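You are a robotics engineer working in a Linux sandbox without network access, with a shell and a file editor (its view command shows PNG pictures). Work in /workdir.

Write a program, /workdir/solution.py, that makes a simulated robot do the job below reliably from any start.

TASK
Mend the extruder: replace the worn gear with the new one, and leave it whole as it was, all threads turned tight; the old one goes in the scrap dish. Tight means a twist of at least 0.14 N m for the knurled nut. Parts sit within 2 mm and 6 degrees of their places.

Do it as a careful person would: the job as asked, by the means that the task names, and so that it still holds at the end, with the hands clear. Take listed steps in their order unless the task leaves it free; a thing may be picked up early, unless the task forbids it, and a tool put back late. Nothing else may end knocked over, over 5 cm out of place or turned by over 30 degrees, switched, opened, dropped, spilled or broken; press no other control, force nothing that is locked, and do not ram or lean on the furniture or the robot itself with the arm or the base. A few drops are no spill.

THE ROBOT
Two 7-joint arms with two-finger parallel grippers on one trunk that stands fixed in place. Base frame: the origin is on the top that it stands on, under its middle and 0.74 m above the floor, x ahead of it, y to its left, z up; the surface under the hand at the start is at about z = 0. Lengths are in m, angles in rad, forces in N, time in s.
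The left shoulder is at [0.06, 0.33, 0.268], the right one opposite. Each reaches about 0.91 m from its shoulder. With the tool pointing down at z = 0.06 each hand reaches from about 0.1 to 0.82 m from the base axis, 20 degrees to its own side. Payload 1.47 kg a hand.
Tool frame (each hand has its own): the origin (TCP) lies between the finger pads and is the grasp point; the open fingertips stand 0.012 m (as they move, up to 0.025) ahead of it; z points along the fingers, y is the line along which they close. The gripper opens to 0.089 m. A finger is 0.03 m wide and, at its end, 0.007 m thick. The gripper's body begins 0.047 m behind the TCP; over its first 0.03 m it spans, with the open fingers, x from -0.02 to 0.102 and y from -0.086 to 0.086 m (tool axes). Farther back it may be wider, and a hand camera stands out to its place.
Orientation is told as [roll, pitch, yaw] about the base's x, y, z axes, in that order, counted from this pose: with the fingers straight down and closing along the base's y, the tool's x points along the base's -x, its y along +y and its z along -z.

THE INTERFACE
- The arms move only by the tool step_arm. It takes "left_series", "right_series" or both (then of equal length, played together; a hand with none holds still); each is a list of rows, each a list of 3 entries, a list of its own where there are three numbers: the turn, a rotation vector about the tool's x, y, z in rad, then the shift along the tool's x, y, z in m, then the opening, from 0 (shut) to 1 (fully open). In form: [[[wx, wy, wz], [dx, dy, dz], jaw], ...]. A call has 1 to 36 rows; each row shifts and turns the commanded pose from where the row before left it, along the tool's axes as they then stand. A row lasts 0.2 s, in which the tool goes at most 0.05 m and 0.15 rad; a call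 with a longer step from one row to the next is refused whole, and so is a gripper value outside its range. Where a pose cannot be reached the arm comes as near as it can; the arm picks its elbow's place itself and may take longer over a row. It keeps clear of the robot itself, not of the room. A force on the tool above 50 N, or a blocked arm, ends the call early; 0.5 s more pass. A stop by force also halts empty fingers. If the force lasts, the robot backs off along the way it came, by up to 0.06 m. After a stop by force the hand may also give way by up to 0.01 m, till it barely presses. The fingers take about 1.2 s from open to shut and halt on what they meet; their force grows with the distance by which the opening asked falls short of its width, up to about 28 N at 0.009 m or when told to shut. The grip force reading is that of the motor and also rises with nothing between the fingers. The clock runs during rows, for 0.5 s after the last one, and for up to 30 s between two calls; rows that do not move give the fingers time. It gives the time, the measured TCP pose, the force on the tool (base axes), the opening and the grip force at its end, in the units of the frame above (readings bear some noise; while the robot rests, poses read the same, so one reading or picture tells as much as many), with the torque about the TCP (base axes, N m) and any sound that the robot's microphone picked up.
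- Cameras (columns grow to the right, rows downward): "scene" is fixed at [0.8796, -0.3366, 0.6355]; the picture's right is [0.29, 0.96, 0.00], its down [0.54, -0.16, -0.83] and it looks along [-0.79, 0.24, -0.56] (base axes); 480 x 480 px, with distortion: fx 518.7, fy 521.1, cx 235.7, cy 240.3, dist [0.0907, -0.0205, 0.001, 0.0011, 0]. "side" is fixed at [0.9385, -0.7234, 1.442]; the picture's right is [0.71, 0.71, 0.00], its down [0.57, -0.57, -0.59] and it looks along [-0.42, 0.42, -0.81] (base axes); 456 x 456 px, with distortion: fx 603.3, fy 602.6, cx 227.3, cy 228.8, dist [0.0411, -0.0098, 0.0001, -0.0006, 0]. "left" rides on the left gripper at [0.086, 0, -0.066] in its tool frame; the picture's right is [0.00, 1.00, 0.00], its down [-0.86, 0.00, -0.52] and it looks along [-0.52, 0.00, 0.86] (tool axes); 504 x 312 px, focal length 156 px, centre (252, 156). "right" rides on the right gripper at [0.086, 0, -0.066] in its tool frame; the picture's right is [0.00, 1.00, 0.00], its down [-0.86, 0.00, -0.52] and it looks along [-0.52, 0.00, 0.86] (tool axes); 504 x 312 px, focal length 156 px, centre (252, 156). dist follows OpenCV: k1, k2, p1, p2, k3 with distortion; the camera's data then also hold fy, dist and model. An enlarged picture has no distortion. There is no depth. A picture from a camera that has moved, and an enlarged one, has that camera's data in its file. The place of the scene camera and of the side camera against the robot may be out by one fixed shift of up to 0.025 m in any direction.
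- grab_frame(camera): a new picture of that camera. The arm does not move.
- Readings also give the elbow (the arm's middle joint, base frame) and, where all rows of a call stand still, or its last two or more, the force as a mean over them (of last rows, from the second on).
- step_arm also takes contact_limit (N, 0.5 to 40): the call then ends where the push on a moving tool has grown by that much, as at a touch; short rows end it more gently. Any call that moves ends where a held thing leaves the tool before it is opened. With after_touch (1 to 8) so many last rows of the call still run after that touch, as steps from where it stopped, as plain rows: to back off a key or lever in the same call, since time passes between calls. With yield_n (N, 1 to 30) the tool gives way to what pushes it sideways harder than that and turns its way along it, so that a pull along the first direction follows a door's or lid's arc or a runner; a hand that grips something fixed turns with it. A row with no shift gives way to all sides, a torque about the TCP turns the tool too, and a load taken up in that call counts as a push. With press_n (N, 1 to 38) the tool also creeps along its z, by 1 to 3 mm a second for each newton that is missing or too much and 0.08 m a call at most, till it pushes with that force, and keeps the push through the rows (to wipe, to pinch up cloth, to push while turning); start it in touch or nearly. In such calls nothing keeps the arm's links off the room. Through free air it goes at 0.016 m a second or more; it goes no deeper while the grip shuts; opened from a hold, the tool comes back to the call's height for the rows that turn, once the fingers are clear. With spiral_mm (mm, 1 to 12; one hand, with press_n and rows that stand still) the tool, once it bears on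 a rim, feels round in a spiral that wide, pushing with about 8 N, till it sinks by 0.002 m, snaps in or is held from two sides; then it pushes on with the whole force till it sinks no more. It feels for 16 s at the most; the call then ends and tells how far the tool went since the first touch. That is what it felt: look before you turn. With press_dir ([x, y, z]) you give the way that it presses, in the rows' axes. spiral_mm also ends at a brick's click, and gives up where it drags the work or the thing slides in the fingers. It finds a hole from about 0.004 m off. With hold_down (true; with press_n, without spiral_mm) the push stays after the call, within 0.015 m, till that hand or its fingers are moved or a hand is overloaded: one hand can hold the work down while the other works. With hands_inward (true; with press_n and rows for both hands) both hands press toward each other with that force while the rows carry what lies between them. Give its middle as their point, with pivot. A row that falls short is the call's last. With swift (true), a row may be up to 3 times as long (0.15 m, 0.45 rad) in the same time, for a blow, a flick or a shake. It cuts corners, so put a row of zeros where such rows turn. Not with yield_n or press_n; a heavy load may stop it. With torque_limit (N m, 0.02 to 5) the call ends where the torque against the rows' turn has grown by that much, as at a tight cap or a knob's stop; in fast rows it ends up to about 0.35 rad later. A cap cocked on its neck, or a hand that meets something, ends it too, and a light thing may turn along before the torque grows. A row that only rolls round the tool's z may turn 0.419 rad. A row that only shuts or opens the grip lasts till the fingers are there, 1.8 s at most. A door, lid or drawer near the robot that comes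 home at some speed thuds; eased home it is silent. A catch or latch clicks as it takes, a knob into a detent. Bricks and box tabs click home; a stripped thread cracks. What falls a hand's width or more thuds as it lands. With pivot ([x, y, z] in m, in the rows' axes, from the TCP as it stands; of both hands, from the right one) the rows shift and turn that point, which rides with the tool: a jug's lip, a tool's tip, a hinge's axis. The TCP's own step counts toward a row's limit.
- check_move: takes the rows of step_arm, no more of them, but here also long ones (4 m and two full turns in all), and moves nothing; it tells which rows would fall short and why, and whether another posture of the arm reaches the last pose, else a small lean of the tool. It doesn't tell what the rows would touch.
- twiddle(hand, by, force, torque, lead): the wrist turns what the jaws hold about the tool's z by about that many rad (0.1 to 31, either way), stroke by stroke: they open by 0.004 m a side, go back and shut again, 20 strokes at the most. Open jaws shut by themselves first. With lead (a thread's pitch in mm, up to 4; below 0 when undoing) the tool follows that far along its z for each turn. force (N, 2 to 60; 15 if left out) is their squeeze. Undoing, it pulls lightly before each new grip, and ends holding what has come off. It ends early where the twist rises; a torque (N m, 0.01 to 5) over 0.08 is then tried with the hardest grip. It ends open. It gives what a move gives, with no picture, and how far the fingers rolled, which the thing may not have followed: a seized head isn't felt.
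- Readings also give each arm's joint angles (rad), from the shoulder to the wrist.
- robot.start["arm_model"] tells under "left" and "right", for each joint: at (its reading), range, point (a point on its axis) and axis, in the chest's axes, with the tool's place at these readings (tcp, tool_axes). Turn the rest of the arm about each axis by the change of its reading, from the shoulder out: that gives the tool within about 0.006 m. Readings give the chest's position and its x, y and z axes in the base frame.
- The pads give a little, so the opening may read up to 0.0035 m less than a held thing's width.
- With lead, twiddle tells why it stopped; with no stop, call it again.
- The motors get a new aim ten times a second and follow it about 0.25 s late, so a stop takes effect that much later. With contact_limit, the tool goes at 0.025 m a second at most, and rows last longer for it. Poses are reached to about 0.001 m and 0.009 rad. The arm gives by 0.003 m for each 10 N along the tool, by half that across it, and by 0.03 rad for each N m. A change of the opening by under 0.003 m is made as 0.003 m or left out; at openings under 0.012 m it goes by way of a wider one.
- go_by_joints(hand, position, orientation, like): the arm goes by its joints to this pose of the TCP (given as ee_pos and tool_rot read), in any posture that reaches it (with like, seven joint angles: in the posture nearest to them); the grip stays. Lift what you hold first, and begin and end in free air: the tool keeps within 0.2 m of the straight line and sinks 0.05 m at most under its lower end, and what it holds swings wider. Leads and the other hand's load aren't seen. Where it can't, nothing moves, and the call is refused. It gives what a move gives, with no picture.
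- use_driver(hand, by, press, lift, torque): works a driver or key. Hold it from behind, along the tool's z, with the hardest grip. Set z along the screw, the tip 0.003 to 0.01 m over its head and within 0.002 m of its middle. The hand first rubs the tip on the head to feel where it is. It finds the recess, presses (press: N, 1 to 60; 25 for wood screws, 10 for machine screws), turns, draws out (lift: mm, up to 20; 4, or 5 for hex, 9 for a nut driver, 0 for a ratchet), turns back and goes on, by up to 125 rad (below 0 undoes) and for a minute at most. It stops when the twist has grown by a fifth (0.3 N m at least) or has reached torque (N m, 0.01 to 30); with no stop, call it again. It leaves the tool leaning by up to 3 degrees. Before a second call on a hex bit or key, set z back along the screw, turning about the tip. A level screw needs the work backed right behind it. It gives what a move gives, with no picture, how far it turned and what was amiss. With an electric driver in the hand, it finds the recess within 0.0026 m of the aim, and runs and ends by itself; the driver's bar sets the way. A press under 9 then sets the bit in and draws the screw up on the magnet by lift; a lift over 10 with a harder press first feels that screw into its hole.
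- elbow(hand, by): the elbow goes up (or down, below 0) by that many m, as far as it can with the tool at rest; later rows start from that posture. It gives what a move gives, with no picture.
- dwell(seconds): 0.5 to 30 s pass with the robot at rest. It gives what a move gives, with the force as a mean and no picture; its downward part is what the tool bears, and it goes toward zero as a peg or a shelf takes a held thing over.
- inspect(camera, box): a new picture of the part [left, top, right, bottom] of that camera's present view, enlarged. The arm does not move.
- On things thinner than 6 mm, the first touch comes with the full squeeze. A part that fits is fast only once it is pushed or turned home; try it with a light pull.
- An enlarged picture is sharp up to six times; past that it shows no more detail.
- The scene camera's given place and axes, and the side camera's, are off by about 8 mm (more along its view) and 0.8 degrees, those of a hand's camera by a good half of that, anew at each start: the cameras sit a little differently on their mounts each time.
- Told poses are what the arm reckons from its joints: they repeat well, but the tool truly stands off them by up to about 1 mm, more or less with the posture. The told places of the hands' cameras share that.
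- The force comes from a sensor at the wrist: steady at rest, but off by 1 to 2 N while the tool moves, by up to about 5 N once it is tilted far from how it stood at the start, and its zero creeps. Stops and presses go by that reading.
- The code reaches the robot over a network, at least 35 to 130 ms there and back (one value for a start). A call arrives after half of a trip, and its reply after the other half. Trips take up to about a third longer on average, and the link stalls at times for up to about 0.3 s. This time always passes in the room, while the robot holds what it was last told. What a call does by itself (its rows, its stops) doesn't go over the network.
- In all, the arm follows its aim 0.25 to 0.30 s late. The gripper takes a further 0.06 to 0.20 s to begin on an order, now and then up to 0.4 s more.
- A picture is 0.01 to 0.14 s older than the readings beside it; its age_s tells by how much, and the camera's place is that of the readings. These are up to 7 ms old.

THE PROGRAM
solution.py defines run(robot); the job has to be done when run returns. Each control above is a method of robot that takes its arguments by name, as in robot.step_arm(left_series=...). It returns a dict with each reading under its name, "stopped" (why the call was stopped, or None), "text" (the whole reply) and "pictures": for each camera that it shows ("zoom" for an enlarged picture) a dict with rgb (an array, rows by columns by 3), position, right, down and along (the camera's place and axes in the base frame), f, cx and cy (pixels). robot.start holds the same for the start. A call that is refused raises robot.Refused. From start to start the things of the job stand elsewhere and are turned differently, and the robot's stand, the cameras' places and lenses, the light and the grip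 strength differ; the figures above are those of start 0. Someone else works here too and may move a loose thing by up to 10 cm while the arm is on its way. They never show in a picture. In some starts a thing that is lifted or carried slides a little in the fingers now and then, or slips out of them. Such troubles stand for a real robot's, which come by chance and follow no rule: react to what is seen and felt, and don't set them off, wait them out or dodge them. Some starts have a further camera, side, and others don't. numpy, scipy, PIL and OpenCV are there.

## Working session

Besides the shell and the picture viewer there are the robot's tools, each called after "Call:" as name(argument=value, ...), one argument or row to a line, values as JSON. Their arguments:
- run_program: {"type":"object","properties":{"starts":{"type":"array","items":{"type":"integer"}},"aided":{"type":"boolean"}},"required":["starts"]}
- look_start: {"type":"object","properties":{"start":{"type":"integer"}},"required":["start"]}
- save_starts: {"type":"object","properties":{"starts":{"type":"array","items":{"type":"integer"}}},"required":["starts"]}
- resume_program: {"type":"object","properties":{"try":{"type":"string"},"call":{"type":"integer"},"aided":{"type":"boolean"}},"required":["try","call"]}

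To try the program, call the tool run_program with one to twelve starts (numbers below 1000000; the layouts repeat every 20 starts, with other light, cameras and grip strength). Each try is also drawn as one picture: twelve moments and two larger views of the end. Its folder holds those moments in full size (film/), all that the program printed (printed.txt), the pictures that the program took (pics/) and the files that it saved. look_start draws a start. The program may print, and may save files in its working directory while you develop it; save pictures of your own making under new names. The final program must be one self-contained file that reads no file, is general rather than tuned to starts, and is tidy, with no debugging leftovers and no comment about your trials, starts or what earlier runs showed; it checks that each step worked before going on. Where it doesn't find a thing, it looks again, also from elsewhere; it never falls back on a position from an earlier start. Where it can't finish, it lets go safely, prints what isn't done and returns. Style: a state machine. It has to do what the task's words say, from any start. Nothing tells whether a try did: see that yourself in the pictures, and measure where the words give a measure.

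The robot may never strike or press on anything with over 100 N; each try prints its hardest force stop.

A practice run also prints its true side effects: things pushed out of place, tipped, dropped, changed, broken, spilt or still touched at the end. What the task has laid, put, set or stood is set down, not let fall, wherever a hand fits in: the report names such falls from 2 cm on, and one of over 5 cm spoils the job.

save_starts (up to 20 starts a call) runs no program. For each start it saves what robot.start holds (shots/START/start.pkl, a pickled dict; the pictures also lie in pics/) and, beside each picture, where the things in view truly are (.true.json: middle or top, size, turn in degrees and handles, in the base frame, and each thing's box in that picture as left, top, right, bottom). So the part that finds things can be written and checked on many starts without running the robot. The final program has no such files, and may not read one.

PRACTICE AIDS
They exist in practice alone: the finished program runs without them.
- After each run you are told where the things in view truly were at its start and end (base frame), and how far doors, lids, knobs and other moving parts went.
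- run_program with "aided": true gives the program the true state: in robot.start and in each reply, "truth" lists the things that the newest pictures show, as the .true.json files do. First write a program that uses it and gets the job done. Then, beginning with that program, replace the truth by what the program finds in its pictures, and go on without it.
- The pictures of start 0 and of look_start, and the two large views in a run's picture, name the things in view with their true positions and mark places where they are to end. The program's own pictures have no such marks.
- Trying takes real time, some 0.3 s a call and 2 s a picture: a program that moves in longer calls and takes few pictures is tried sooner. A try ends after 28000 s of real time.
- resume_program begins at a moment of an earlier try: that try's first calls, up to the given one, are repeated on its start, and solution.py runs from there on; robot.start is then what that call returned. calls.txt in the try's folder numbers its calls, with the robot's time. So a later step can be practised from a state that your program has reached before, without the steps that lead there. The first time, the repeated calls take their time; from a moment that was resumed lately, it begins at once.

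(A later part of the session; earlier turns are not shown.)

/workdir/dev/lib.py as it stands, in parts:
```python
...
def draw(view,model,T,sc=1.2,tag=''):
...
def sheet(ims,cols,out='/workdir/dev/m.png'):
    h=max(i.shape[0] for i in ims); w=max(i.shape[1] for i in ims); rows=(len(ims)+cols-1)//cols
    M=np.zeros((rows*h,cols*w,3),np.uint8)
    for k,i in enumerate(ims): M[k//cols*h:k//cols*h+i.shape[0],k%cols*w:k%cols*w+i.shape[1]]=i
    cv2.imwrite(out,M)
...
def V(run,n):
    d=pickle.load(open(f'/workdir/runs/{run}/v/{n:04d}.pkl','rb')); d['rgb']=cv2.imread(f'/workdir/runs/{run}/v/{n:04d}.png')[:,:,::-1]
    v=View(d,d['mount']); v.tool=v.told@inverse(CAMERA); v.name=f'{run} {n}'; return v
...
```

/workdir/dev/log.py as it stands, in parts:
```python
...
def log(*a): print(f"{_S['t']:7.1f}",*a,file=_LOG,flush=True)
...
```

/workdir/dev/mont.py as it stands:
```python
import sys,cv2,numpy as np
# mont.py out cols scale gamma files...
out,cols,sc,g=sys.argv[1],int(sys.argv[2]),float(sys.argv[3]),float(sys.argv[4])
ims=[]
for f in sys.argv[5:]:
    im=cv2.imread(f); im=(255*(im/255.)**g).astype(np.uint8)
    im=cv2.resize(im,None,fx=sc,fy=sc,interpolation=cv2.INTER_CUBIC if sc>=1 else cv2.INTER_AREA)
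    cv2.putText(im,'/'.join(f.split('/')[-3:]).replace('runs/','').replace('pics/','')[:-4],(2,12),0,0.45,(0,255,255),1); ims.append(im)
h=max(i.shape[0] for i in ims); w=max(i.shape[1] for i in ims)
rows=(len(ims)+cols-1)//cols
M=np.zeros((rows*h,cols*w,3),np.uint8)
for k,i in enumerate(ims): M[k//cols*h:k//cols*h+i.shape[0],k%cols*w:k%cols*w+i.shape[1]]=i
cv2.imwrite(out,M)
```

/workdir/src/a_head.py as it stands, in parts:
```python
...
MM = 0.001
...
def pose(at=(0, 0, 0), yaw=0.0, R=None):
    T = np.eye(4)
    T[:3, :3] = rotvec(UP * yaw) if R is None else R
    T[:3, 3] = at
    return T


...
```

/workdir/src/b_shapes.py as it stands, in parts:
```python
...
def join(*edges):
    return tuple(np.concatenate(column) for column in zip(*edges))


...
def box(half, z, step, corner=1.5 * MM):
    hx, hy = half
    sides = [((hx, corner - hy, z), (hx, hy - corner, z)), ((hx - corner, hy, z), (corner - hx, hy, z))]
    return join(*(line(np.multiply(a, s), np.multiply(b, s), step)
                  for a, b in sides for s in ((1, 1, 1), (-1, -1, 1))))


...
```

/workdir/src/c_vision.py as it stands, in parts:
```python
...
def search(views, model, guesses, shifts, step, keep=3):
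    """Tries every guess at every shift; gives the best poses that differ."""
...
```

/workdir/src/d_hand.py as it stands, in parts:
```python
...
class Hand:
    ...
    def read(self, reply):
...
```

Call:
run_program(
  starts=[20,22,23,26],
  aided=true,
)

```text
start 20: the program ran to its end; ended at 565 s after 355 calls; force stops 0; side effects: none; picture: runs/038_start20/film.png
truly, at the start (base frame, m): extruder middle [0.271, -0.154, 0.045], turned 110.0 degrees; new gear middle [0.434, 0.093, 0.015], turned 76.0 degrees; extruder cover middle [0.269, -0.15, 0.08], turned 110.0 degrees; knurled nut middle [0.282, -0.185, 0.09], turned 110.0 degrees; knurled nut middle [0.257, -0.115, 0.09], turned 110.0 degrees; worn gear middle [0.267, -0.145, 0.067], turned 110.0 degrees; scrap dish top [0.332, 0.079, 0.01], turned 135.0 degrees; parts board middle [0.409, 0.098, 0.009], turned 87.0 degrees; scrap dish middle [0.332, 0.079, 0.017], turned -45.0 degrees
truly, at the end (base frame, m): extruder middle [0.271, -0.154, 0.045], turned 110.0 degrees; new gear middle [0.416, -0.085, 0.009], turned -106.0 degrees; extruder cover middle [0.269, -0.15, 0.08], turned 110.0 degrees; knurled nut middle [0.282, -0.185, 0.09], turned 110.0 degrees; knurled nut middle [0.257, -0.115, 0.09], turned 110.0 degrees; worn gear middle [0.267, -0.145, 0.067], turned 110.0 degrees; scrap dish top [0.332, 0.079, 0.01], turned 135.0 degrees; scrap dish middle [0.332, 0.079, 0.017], turned -45.0 degrees; parts board middle [0.409, 0.098, 0.009], turned 87.0 degrees
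  got new gear after 17 s [  0.4   -0.19 -18.2 ] [0]
drop 0 new gear at [ 0.4   -0.095  0.145] t 74 [([0.376, -0.134, 0.009], 0)]
  got new gear after 21 s [ -0.37  -0.16 -16.89] [0]
drop 1 new gear at [ 0.33  -0.04   0.145] t 109 [([0.478, 0.023, 0.01], 38)]
    trouble the new gear did not lie well in the fingers
  got new gear after 71 s [  0.77  -0.17 -17.41] [0]
drop 2 new gear at [ 0.265 -0.04   0.145] t 198 [([0.116, -0.021, 0.009], 180)]
    tip new gear tilt 180 at [ 0.115 -0.022 -0.   ]
    trouble the new gear did not lie well in the fingers
  got new gear after 143 s [  0.59  -0.16 -18.14] [0]
drop 3 new gear at [ 0.395 -0.08   0.145] t 354 [([0.418, -0.067, 0.009], 180)]
    tip new gear tilt 180 at [ 0.417 -0.068 -0.   ]
    trouble the new gear did not lie well in the fingers
  got new gear after 132 s [  0.03  -0.18 -17.72] [0]
drop 4 new gear at [ 0.335 -0.035  0.145] t 500 [([0.472, 0.129, 0.015], 0)]
  got new gear after 51 s [  0.48  -0.25 -18.17] [1]

start 22: the program ran to its end; ended at 635 s after 391 calls; force stops 0; side effects: none; picture: runs/038_start22/film.png
truly, at the start (base frame, m): extruder middle [0.281, -0.217, 0.045], turned 120.0 degrees; new gear middle [0.33, 0.055, 0.015], turned -75.0 degrees; extruder cover middle [0.279, -0.214, 0.08], turned 120.0 degrees; knurled nut middle [0.297, -0.246, 0.09], turned 120.0 degrees; knurled nut middle [0.26, -0.182, 0.09], turned 120.0 degrees; worn gear middle [0.276, -0.209, 0.067], turned 120.0 degrees; scrap dish top [0.258, 0.008, 0.01], turned 8.0 degrees; scrap dish middle [0.258, 0.008, 0.017], turned -172.0 degrees; parts board middle [0.303, 0.05, 0.009], turned 103.0 degrees
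truly, at the end (base frame, m): extruder middle [0.281, -0.217, 0.045], turned 120.0 degrees; new gear middle [0.123, -0.282, 0.017], turned 43.0 degrees; extruder cover middle [0.279, -0.214, 0.08], turned 120.0 degrees; knurled nut middle [0.297, -0.246, 0.09], turned 120.0 degrees; knurled nut middle [0.26, -0.182, 0.09], turned 120.0 degrees; worn gear middle [0.276, -0.209, 0.067], turned 120.0 degrees; scrap dish top [0.258, 0.008, 0.01], turned 8.0 degrees; orange t-shirt middle [0.285, 0.466, 0.026], its own corners (two of the hem, then the upper outer ends) [[0.374, 0.419, 0.002], [0.257, 0.537, 0.002], [0.238, 0.515, 0.016], [0.307, 0.392, 0.001]], the middle of its top edge [0.177, 0.53, 0.008], 20% lying open
  got new gear after 18 s [ -0.13  -0.08 -17.59] [0]
drop 0 new gear at [ 0.295 -0.095  0.145] t 72 [([0.41, -0.024, 0.01], 38)]
    trouble the new gear did not lie well in the fingers
  got new gear after 115 s [  0.22  -0.09 -19.  ] [0]
drop 1 new gear at [ 0.26  -0.1    0.145] t 204 [([0.123, -0.282, 0.017], 90)]
    LOST the new gear is nowhere to be seen

start 23: the program ran to its end; ended at 583 s after 338 calls; force stops 0; side effects: none; picture: runs/038_start23/film.png
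truly, at the start (base frame, m): extruder middle [0.381, -0.181, 0.045], turned 105.0 degrees; new gear middle [0.389, 0.016, 0.015], turned -85.0 degrees; extruder cover middle [0.38, -0.177, 0.08], turned 105.0 degrees; knurled nut middle [0.389, -0.212, 0.09], turned 105.0 degrees; knurled nut middle [0.37, -0.141, 0.09], turned 105.0 degrees; worn gear middle [0.378, -0.171, 0.067], turned 105.0 degrees; scrap dish top [0.264, 0.047, 0.01], turned -112.0 degrees; parts board middle [0.305, 0.03, 0.009], turned 68.0 degrees; scrap dish middle [0.264, 0.047, 0.017], turned 68.0 degrees
truly, at the end (base frame, m): extruder middle [0.381, -0.177, 0.045], turned 108.0 degrees; new gear middle [0.415, -0.255, 0.017], turned -77.0 degrees; extruder cover middle [0.38, -0.173, 0.08], turned 108.0 degrees; knurled nut middle [0.391, -0.208, 0.09], turned 108.0 degrees; knurled nut middle [0.369, -0.138, 0.09], turned 108.0 degrees; worn gear middle [0.378, -0.167, 0.067], turned 108.0 degrees; scrap dish top [0.264, 0.047, 0.01], turned -112.0 degrees; orange t-shirt middle [0.285, 0.466, 0.026], its own corners (two of the hem, then the upper outer ends) [[0.374, 0.419, 0.002], [0.257, 0.537, 0.002], [0.238, 0.515, 0.016], [0.307, 0.392, 0.001]], the middle of its top edge [0.177, 0.53, 0.008], 20% lying open; parts board middle [0.305, 0.03, 0.009], turned 68.0 degrees; scrap dish middle [0.264, 0.047, 0.017], turned 68.0 degrees
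  got new gear after 34 s [  0.17  -0.34 -18.62] [0]
drop 0 new gear at [ 0.4   -0.29   0.145] t 94 [([0.401, -0.404, 0.009], 180)]
    tip new gear tilt 180 at [ 0.401 -0.404  0.001]
    trouble the new gear did not lie well in the fingers
  got new gear after 146 s [  0.14  -0.35 -17.46] [0]
drop 1 new gear at [ 0.27  -0.075  0.145] t 254 [([0.085, 0.147, 0.009], 180)]
    tip new gear tilt 180 at [0.086 0.147 0.001]
    trouble the new gear did not lie well in the fingers
  got new gear after 201 s [ -0.15  -0.35 -18.13] [0]
drop 2 new gear at [ 0.405 -0.34   0.145] t 469 [([0.401, -0.26, 0.01], 38)]
    trouble the fingers closed to 20 mm, not on the new gear
    trouble the fingers closed to 21 mm, not on the new gear
    trouble the hand met something on its way down
    trouble a finger met something beside the new gear
    trouble the hand met something on its way down
    trouble the fingers closed to 20 mm, not on the new gear
  FAILED

start 26: the program ran to its end; ended at 852 s after 463 calls; force stops 0; side effects: none; picture: runs/038_start26/film.png
truly, at the start (base frame, m): extruder middle [0.267, -0.045, 0.045], turned -179.0 degrees; new gear middle [0.353, 0.145, 0.01], turned 147.0 degrees; extruder cover middle [0.263, -0.045, 0.08], turned -179.0 degrees; knurled nut middle [0.3, -0.045, 0.09], turned -179.0 degrees; knurled nut middle [0.226, -0.046, 0.09], turned -179.0 degrees; worn gear middle [0.257, -0.046, 0.067], turned -179.0 degrees; scrap dish top [0.168, 0.084, 0.009], turned 33.0 degrees; parts board middle [0.246, 0.15, 0.009], turned 93.0 degrees; scrap dish middle [0.168, 0.083, 0.016], turned -147.0 degrees
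truly, at the end (base frame, m): extruder middle [0.267, -0.045, 0.045], turned -179.0 degrees; new gear middle [0.287, 0.007, 0.015], turned 55.0 degrees; extruder cover middle [0.263, -0.045, 0.08], turned -179.0 degrees; knurled nut middle [0.3, -0.045, 0.09], turned -179.0 degrees; knurled nut middle [0.226, -0.046, 0.09], turned -179.0 degrees; worn gear middle [0.257, -0.046, 0.067], turned -179.0 degrees; scrap dish top [0.169, 0.085, 0.009], turned 33.0 degrees; scrap dish middle [0.169, 0.084, 0.016], turned -147.0 degrees; parts board middle [0.247, 0.151, 0.009], turned 93.0 degrees; orange t-shirt middle [0.235, 0.566, 0.026], its own corners (two of the hem, then the upper outer ends) [[0.324, 0.519, 0.002], [0.207, 0.637, 0.002], [0.188, 0.615, 0.016], [0.258, 0.492, 0.001]], the middle of its top edge [0.127, 0.63, 0.008], 20% lying open
    trouble stopped in row 24 (right hand): the held thing left the tool; the commanded pose is now the measured one
  got new gear after 91 s [ -0.44  -0.19 -18.42] [0]
drop 0 new gear at [0.35  0.045 0.145] t 145 [([0.308, 0.18, 0.015], 180)]
    tip new gear tilt 180 at [0.308 0.179 0.005]
    trouble the new gear did not lie well in the fingers
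  got new gear after 142 s [  0.43  -0.2  -18.11] [0]
drop 1 new gear at [0.33  0.04  0.145] t 299 [([0.26, 0.068, 0.009], 180)]
    tip new gear tilt 180 at [ 0.26   0.068 -0.   ]
    trouble a finger met something beside the new gear
    tip new gear tilt 180 at [ 0.26   0.068 -0.001]
    trouble a finger met something beside the new gear
    tip new gear tilt 180 at [ 0.26   0.068 -0.001]
    trouble a finger met something beside the new gear
    tip new gear tilt 180 at [ 0.26   0.068 -0.   ]
  got new gear after 175 s [  0.25  -0.17 -18.52] [0]
drop 2 new gear at [0.36  0.035 0.145] t 488 [([0.287, 0.007, 0.015], 155)]
    tip new gear tilt 155 at [0.287 0.003 0.007]
    trouble a finger met something beside the new gear
    trouble the new gear is not clearly seen standing
    trouble the new gear is not clearly seen standing
    trouble the new gear is not clearly seen standing
    trouble the new gear is not clearly seen standing
    trouble the new gear is not clearly seen standing
  FAILED
```

```bash
cd /workdir && awk '$1>469' runs/038_start23/log.txt | grep -v "detect" | grep -v "\. r.*w 0.0[0-9]*  $" | cut -c1-170 | head -50; echo;  awk '$1>488' runs/038_start26/log.txt | grep -v "detect" | grep -v "\. r.*w 0.0[0-9]*  $" | grep -v "False q0.[0-4]" | cut -c1-170 | head -30
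```

```text
  473.4    accept new gear v106 False q0.10 [ 402.85 -334.38  146.48] yaw 6.1 tilt [1.  0.9]
  473.4   HUNT new gear [ 0.405 -0.34   0.145]
  477.7    accept new gear v108 True q0.98 [ 405.85 -259.19   17.79] yaw 8.0 tilt [32.2 14.2]
  481.4    accept new gear v109 True q0.95 [ 405.91 -258.59   17.9 ] yaw 7.9 tilt [32.2 13.8]
  489.2    accept new gear v110 True q0.87 [ 406.22 -258.62   16.8 ] yaw 7.9 tilt [32.2 13.9]
  491.7 TROUBLE the fingers closed to 20 mm, not on the new gear
  491.7 STATE recover 0 min elbow x -0.0932
  500.5    accept new gear v111 True q0.98 [ 407.6  -256.85   17.81] yaw 7.6 tilt [32.2 13.6]
  508.6    accept new gear v112 True q0.89 [ 407.98 -256.83   16.74] yaw 7.5 tilt [32.3 13.6]
  511.2 TROUBLE the fingers closed to 21 mm, not on the new gear
  511.2 STATE recover 0 min elbow x -0.0932
  522.3    accept new gear v113 True q0.98 [ 410.46 -254.84   17.67] yaw 6.8 tilt [32.1 13.7]
  528.2      . r [ 421.2 -251.7   82.7] y-2.74 wr0.11 q3 0.19 ex0.14 F [ 0.8 -1.7 -0.3] Tz -0.03 w 0.0451 stopped in row 8 (right hand): FORCE 
  528.2 TROUBLE the hand met something on its way down
  528.2 STATE recover 0 min elbow x -0.0932
  534.8    accept new gear v114 True q1.00 [ 410.45 -255.01   17.63] yaw 6.8 tilt [32.4 13.5]
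  543.2      . r [ 415.2 -252.5   37.2] y2.68 wr-0.80 q3 0.24 ex0.17 F [0.  0.  1.2] Tz 0.0 w 0.0464 stopped in row 5 (right hand): FORCE 
  543.2 TROUBLE a finger met something beside the new gear
  543.2 STATE recover 0 min elbow x -0.0932
  551.4    accept new gear v115 True q0.99 [ 410.51 -254.75   17.42] yaw 6.7 tilt [32.1 13.5]
  557.4      . r [ 421.  -250.5   75.1] y-2.75 wr0.12 q3 0.17 ex0.14 F [ 1.4 -1.3  1. ] Tz -0.01 w 0.0459 stopped in row 9 (right hand): FORCE 
  557.4 TROUBLE the hand met something on its way down
  557.4 STATE recover 0 min elbow x -0.0932
  565.6    accept new gear v116 True q0.98 [ 410.03 -255.03   17.65] yaw 6.8 tilt [32.4 13.3]
  573.6    accept new gear v117 True q0.86 [ 410.57 -255.27   16.77] yaw 6.9 tilt [32.5 13.3]
  576.1 TROUBLE the fingers closed to 20 mm, not on the new gear
  576.1 STATE recover 0 min elbow x -0.0932

  491.1   HUNT new gear [0.36  0.035 0.145]
  498.3    accept new gear v109 True q0.90 [287.21   6.38  14.94] yaw 4.7 tilt [-0.9 25.8]
  501.5    accept new gear v110 True q1.00 [287.22   3.15   6.79] yaw -175.4 tilt [  0.6 -24.1]
  501.5   TIP [287.22   3.15   6.79] yaw -175.4 tilt [  0.6 -24.1]
  501.5    lanes 13 [(array([ 0.36  , -0.23  , -0.0006]), np.float64(4.763343207986435))]
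  509.6      . r [286.7  13.6  30.3] y-1.55 wr0.45 q3 -0.05 ex0.12 F [0.3 0.3 0.2] Tz 0.0 w 0.0461 stopped in row 6 (right hand): FORCE 
  509.6 TROUBLE a finger met something beside the new gear
  509.6 STATE recover 0 min elbow x -0.0319
  515.8   STUDY [0.2872 0.0048 0.0104]
  526.1   HUNT new gear [0.2872 0.0032 0.0068]
  532.1    accept new gear v115 True q0.65 [287.71   6.21  14.02] yaw 3.8 tilt [ 0.3 20.5]
  538.6    accept new gear v116 False q0.61 [287.02   3.13   6.3 ] yaw -175.3 tilt [  0.3 -24. ]
  538.6   HUNT new gear [0.2877 0.0062 0.014 ]
  543.1    accept new gear v118 True q0.87 [287.53   6.68  14.47] yaw 4.6 tilt [-0.8 24. ]
  549.8    accept new gear v119 False q0.61 [287.22   3.01   6.53] yaw 173.0 tilt [  0.3 -24. ]
  549.8   HUNT new gear [0.2875 0.0067 0.0145]
  554.5    accept new gear v121 True q0.87 [287.57   6.5   14.3 ] yaw 4.6 tilt [-0.5 24.1]
  561.2    accept new gear v122 False q0.58 [286.87   2.79   6.24] yaw -175.3 tilt [  0.3 -24. ]
  561.2   HUNT new gear [0.2876 0.0065 0.0143]
  565.7    accept new gear v124 True q0.86 [287.58   6.53  14.44] yaw 4.6 tilt [-0.8 24. ]
  572.4    accept new gear v125 False q0.61 [287.12   2.67   6.68] yaw -175.2 tilt [  0.3 -24. ]
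  572.4   HUNT new gear [0.2876 0.0065 0.0144]
  577.0    accept new gear v127 True q0.87 [287.6    6.51  14.58] yaw 4.6 tilt [-0.9 24. ]
  583.5    accept new gear v128 False q0.62 [287.1    2.86   6.44] yaw -175.3 tilt [  0.3 -24. ]
  583.5   HUNT new gear [0.2876 0.0065 0.0146]
  588.1    accept new gear v130 True q0.87 [287.66   6.6   14.48] yaw 4.6 tilt [-0.8 24.2]
  588.1 TROUBLE the new gear is not clearly seen standing
  588.1 STATE recover 0 min elbow x -0.0319
  595.1    accept new gear v131 False q0.61 [287.07   2.78   6.55] yaw -175.2 tilt [  0.3 -24. ]
  595.1   HUNT new gear [0.2877 0.0066 0.0145]
```

```bash
cd /workdir && python3 dev/mont.py dev/m.png 3 0.85 0.7 runs/038_start23/v/0107.png runs/038_start23/v/0109.png runs/038_start23/v/0110.png runs/038_start26/v/0108.png runs/038_start26/v/0110.png runs/038_start26/v/0116.png; awk '$1>481 && $1<493' runs/038_start23/log.txt | cut -c1-150
```

```text
  481.4      . r [ 405.7 -259.   145.1] y1.81 wr-1.42 q3 0.37 ex0.03 F [ 0.5 -0.1  0.2] Tz 0.0 w 0.0459  
  481.4    accept new gear v109 True q0.95 [ 405.91 -258.59   17.9 ] yaw 7.9 tilt [32.2 13.8]
  482.4      . r [ 405.7 -259.   145. ] y1.81 wr-1.42 q3 0.37 ex0.03 F [ 0.1 -0.1  0. ] Tz 0.0 w 0.0459  
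  483.4      . r [ 415.5 -254.7  145.2] y1.81 wr-1.57 q3 0.43 ex0.09 F [0.  0.2 0.2] Tz -0.01 w 0.0459  
  487.4      . r [ 415.9 -254.5   59.6] y1.82 wr-1.65 q3 0.41 ex0.15 F [ 0.3 -0.4  0.3] Tz -0.02 w 0.0459  
  489.2      . r [ 409.6 -257.3   35. ] y1.82 wr-1.68 q3 0.40 ex0.17 F [ 0.3 -0.1  0.1] Tz -0.01 w 0.0459  
  489.2    accept new gear v110 True q0.87 [ 406.22 -258.62   16.8 ] yaw 7.9 tilt [32.2 13.9]
  490.1      . r [ 410.1 -255.8   34.1] y1.81 wr-1.69 q3 0.40 ex0.17 F [ 0.5 -0.1  0. ] Tz -0.02 w 0.0459  
  491.7      . r [ 413.2 -255.    38.4] y1.81 wr-1.68 q3 0.40 ex0.16 F [1.2 0.  9.1] Tz -0.02 w 0.0205  
  491.7 TROUBLE the fingers closed to 20 mm, not on the new gear
  491.7 STATE recover 0 min elbow x -0.0932
```

View /workdir/dev/m.png

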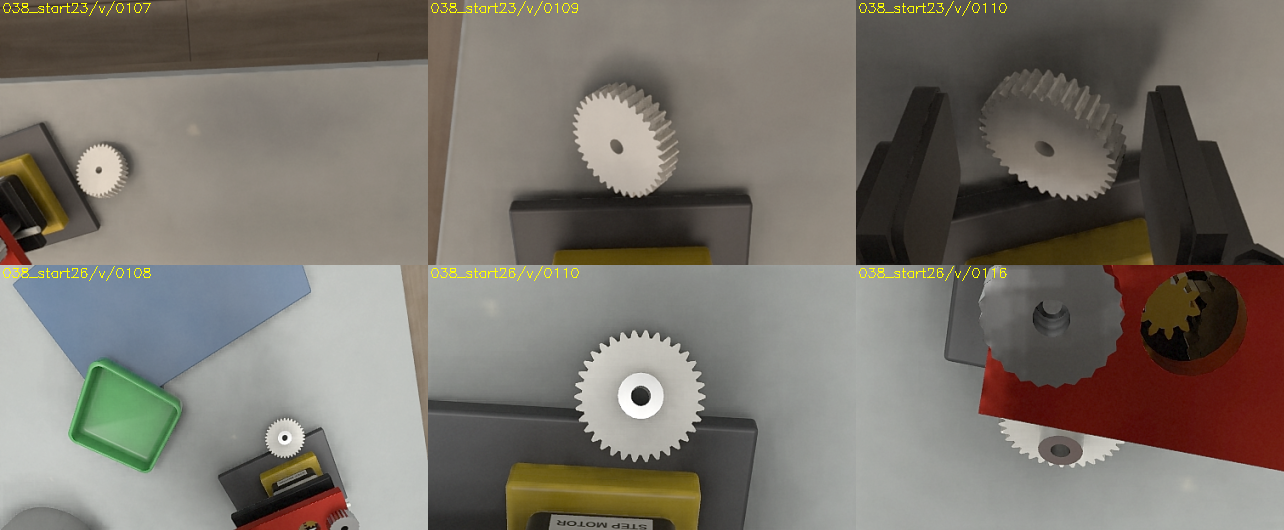

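```bash
cd /workdir && for f in runs/0[12][0-9]_start*/log.txt runs/038_start26/log.txt; do python3 - $f <<'EOF'
import sys,re
f=sys.argv[1]; L=open(f).read().split('\n')
fr=[l for l in L if 'calibrated' in l]
fr=re.findall(r'\[([^\]]*)\]',fr[-1])[2] if fr else ''
for i,l in enumerate(L):
    if 'TROUBLE' in l and re.search('left the tool|slipped|not between',l):
        at=[x for x in L[max(0,i-3):i] if ' . ' in x]
        acc=[x for x in L[i:i+150] if 'accept' in x and 'True' in x]
        print(f.split('/')[1],l[:7],l.split()[2][:11],'| frame',' '.join(str(round(float(x))) for x in fr.split()),'| at',re.findall(r'\[([^\]]*)\]',at[-1])[0] if at else '','| found',re.sub(r'\s+',' ',acc[0][17:])[:85] if acc else '')
EOF
done
```

```text
022_start7   552.5 start_nut | frame 421 -78 83 | at 280.1 -25.4  27.2 | found  nut v110 True q1.00 [280.4 40.36 13.6 ] yaw 10.7 tilt [-0.2 -0.3]
022_start9   412.1 fit_cover | frame 343 -122 84 | at  399.3 -300.9   23.8 | found  cover v77 True q1.00 [ 479.67 -260.62 6.94] yaw 0.9 tilt [ 0.8 -0.1]
025_start5   569.0 start_nut | frame 264 -176 83 | at  365.4 -130.3   26.9 | found  nut v103 True q0.99 [347.52 -54.72 11.66] yaw 12.8 tilt [ 0.5 -1. ]
025_start6   467.9 start_nut | frame 263 -45 84 | at  344.5 -166.1   27.  | found  nut v97 True q0.98 [ 311.67 -126.44 12.5 ] yaw 9.3 tilt [ 0.2 -0.1]
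027_start12   328.5 park_cover | frame 364 -42 82 | at 362.7 -45.2 119.5 | found  cover v48 True q0.95 [362.22 -44.68 82.55] yaw 93.6 tilt [-0.6 -0.1]
027_start12   412.0 fit_gear | frame 364 -42 82 | at 440.6 177.6  34.9 | found  new gear v71 True q1.00 [417.79 263.11 15.96] yaw 6.5 tilt [0.2 0.1]
027_start12   536.1 start_nut | frame 364 -42 82 | at  390.9 -190.8  145.2 | found  nut v109 True q0.85 [ 368.73 -375.08 9.75] yaw 1.4 tilt [ 0.3 -0.2]
027_start14   167.4 park_nut | frame 291 -167 83 | at  413.2 -123.4  145.2 | found  nut v33 True q0.91 [ 403.84 -132.94 12.6 ] yaw 10.7 tilt [-0. -0.2]
027_start18   469.6 start_nut | frame 350 -214 82 | at 396.6 -75.3  25.4 | found  nut v97 True q1.00 [431.72 3.04 10.26] yaw 4.2 tilt [-0.1 -0.1]
027_start18   640.3 start_nut | frame 350 -214 82 | at  297.5 -135.7  144.4 | found  nut v123 True q0.91 [ 287.18 -131.66 10.5 ] yaw 1.5 tilt [ 0.3 -0.2]
028_start24   394.3 fit_cover | frame 359 -17 83 | at 298.7 -15.3 144.7 | found  cover v78 True q0.71 [328.11 -10.65 76.54] yaw 7.6 tilt [-17.9 14.1]
028_start29   159.1 park_nut | frame 344 -123 83 | at  380.  -163.1  142.  | found  nut v41 True q0.89 [ 399.52 -270.62 9.32] yaw 13.2 tilt [0.4 0.1]
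028_start29   238.4 park_nut | frame 344 -123 83 | at 414.9   9.4 145.3 | found 
028_start37   578.5 start_nut | frame 230 -140 83 | at 284.6  -0.2  27.  | found  nut v111 True q0.98 [355.99 15.59 13.93] yaw 3.7 tilt [-0.3 -1.1]
038_start26   111.4 stopped | frame 263 -46 83 | at  353.3 -162.   144.8 | found  new gear v40 True q1.00 [ 355.8 -150.21 16.9 ] yaw 5.7 tilt [-0.3 0.4]
```

```bash
cd /workdir && grep calibrated runs/038_start26/log.txt runs/038_start23/log.txt | cut -c1-200; cat > dev/t13.py <<'EOF'
exec(open('/workdir/dev/lib.py').read())
import re
def fr(run):
    l=[x for x in open(f'/workdir/runs/{run}/log.txt') if 'calibrated' in x][-1]
    return pose(np.array(list(map(float,re.findall(r'\[([^\]]*)\]',l)[2].split())))*MM,np.radians(float(re.search(r'yaw (\S+)',l)[1])))
def model(eye):
    return join(box((56*MM,40*MM),-75.7*MM,2*MM),box((26*MM,26*MM),-62*MM,2*MM),box((45*MM,22.5*MM),-26.5*MM,2*MM))
ims=[]
for run,n in (('038_start26',108),('038_start26',110),('038_start23',107),('038_start23',109),('038_start23',32),('038_start26',46)):
    ims.append(draw(V(run,n),model,fr(run),1.25))
sheet(ims,2)
EOF
python3 dev/t13.py
```

```text
runs/038_start26/log.txt:   28.3    calibrated [ 0.5   2.21 -3.63] [0.0036 0.0158 0.0027] [263.11 -45.97  83.14] yaw 1.0 tilt [-0.1  0.1] misfit 0.82
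runs/038_start23/log.txt:   32.5    calibrated [ 3.18 -0.88  0.93] [-0.0143 -0.0034  0.0067] [ 379.8  -176.8    83.56] yaw 105.3 tilt [0.  0.1] misfit 0.55
```

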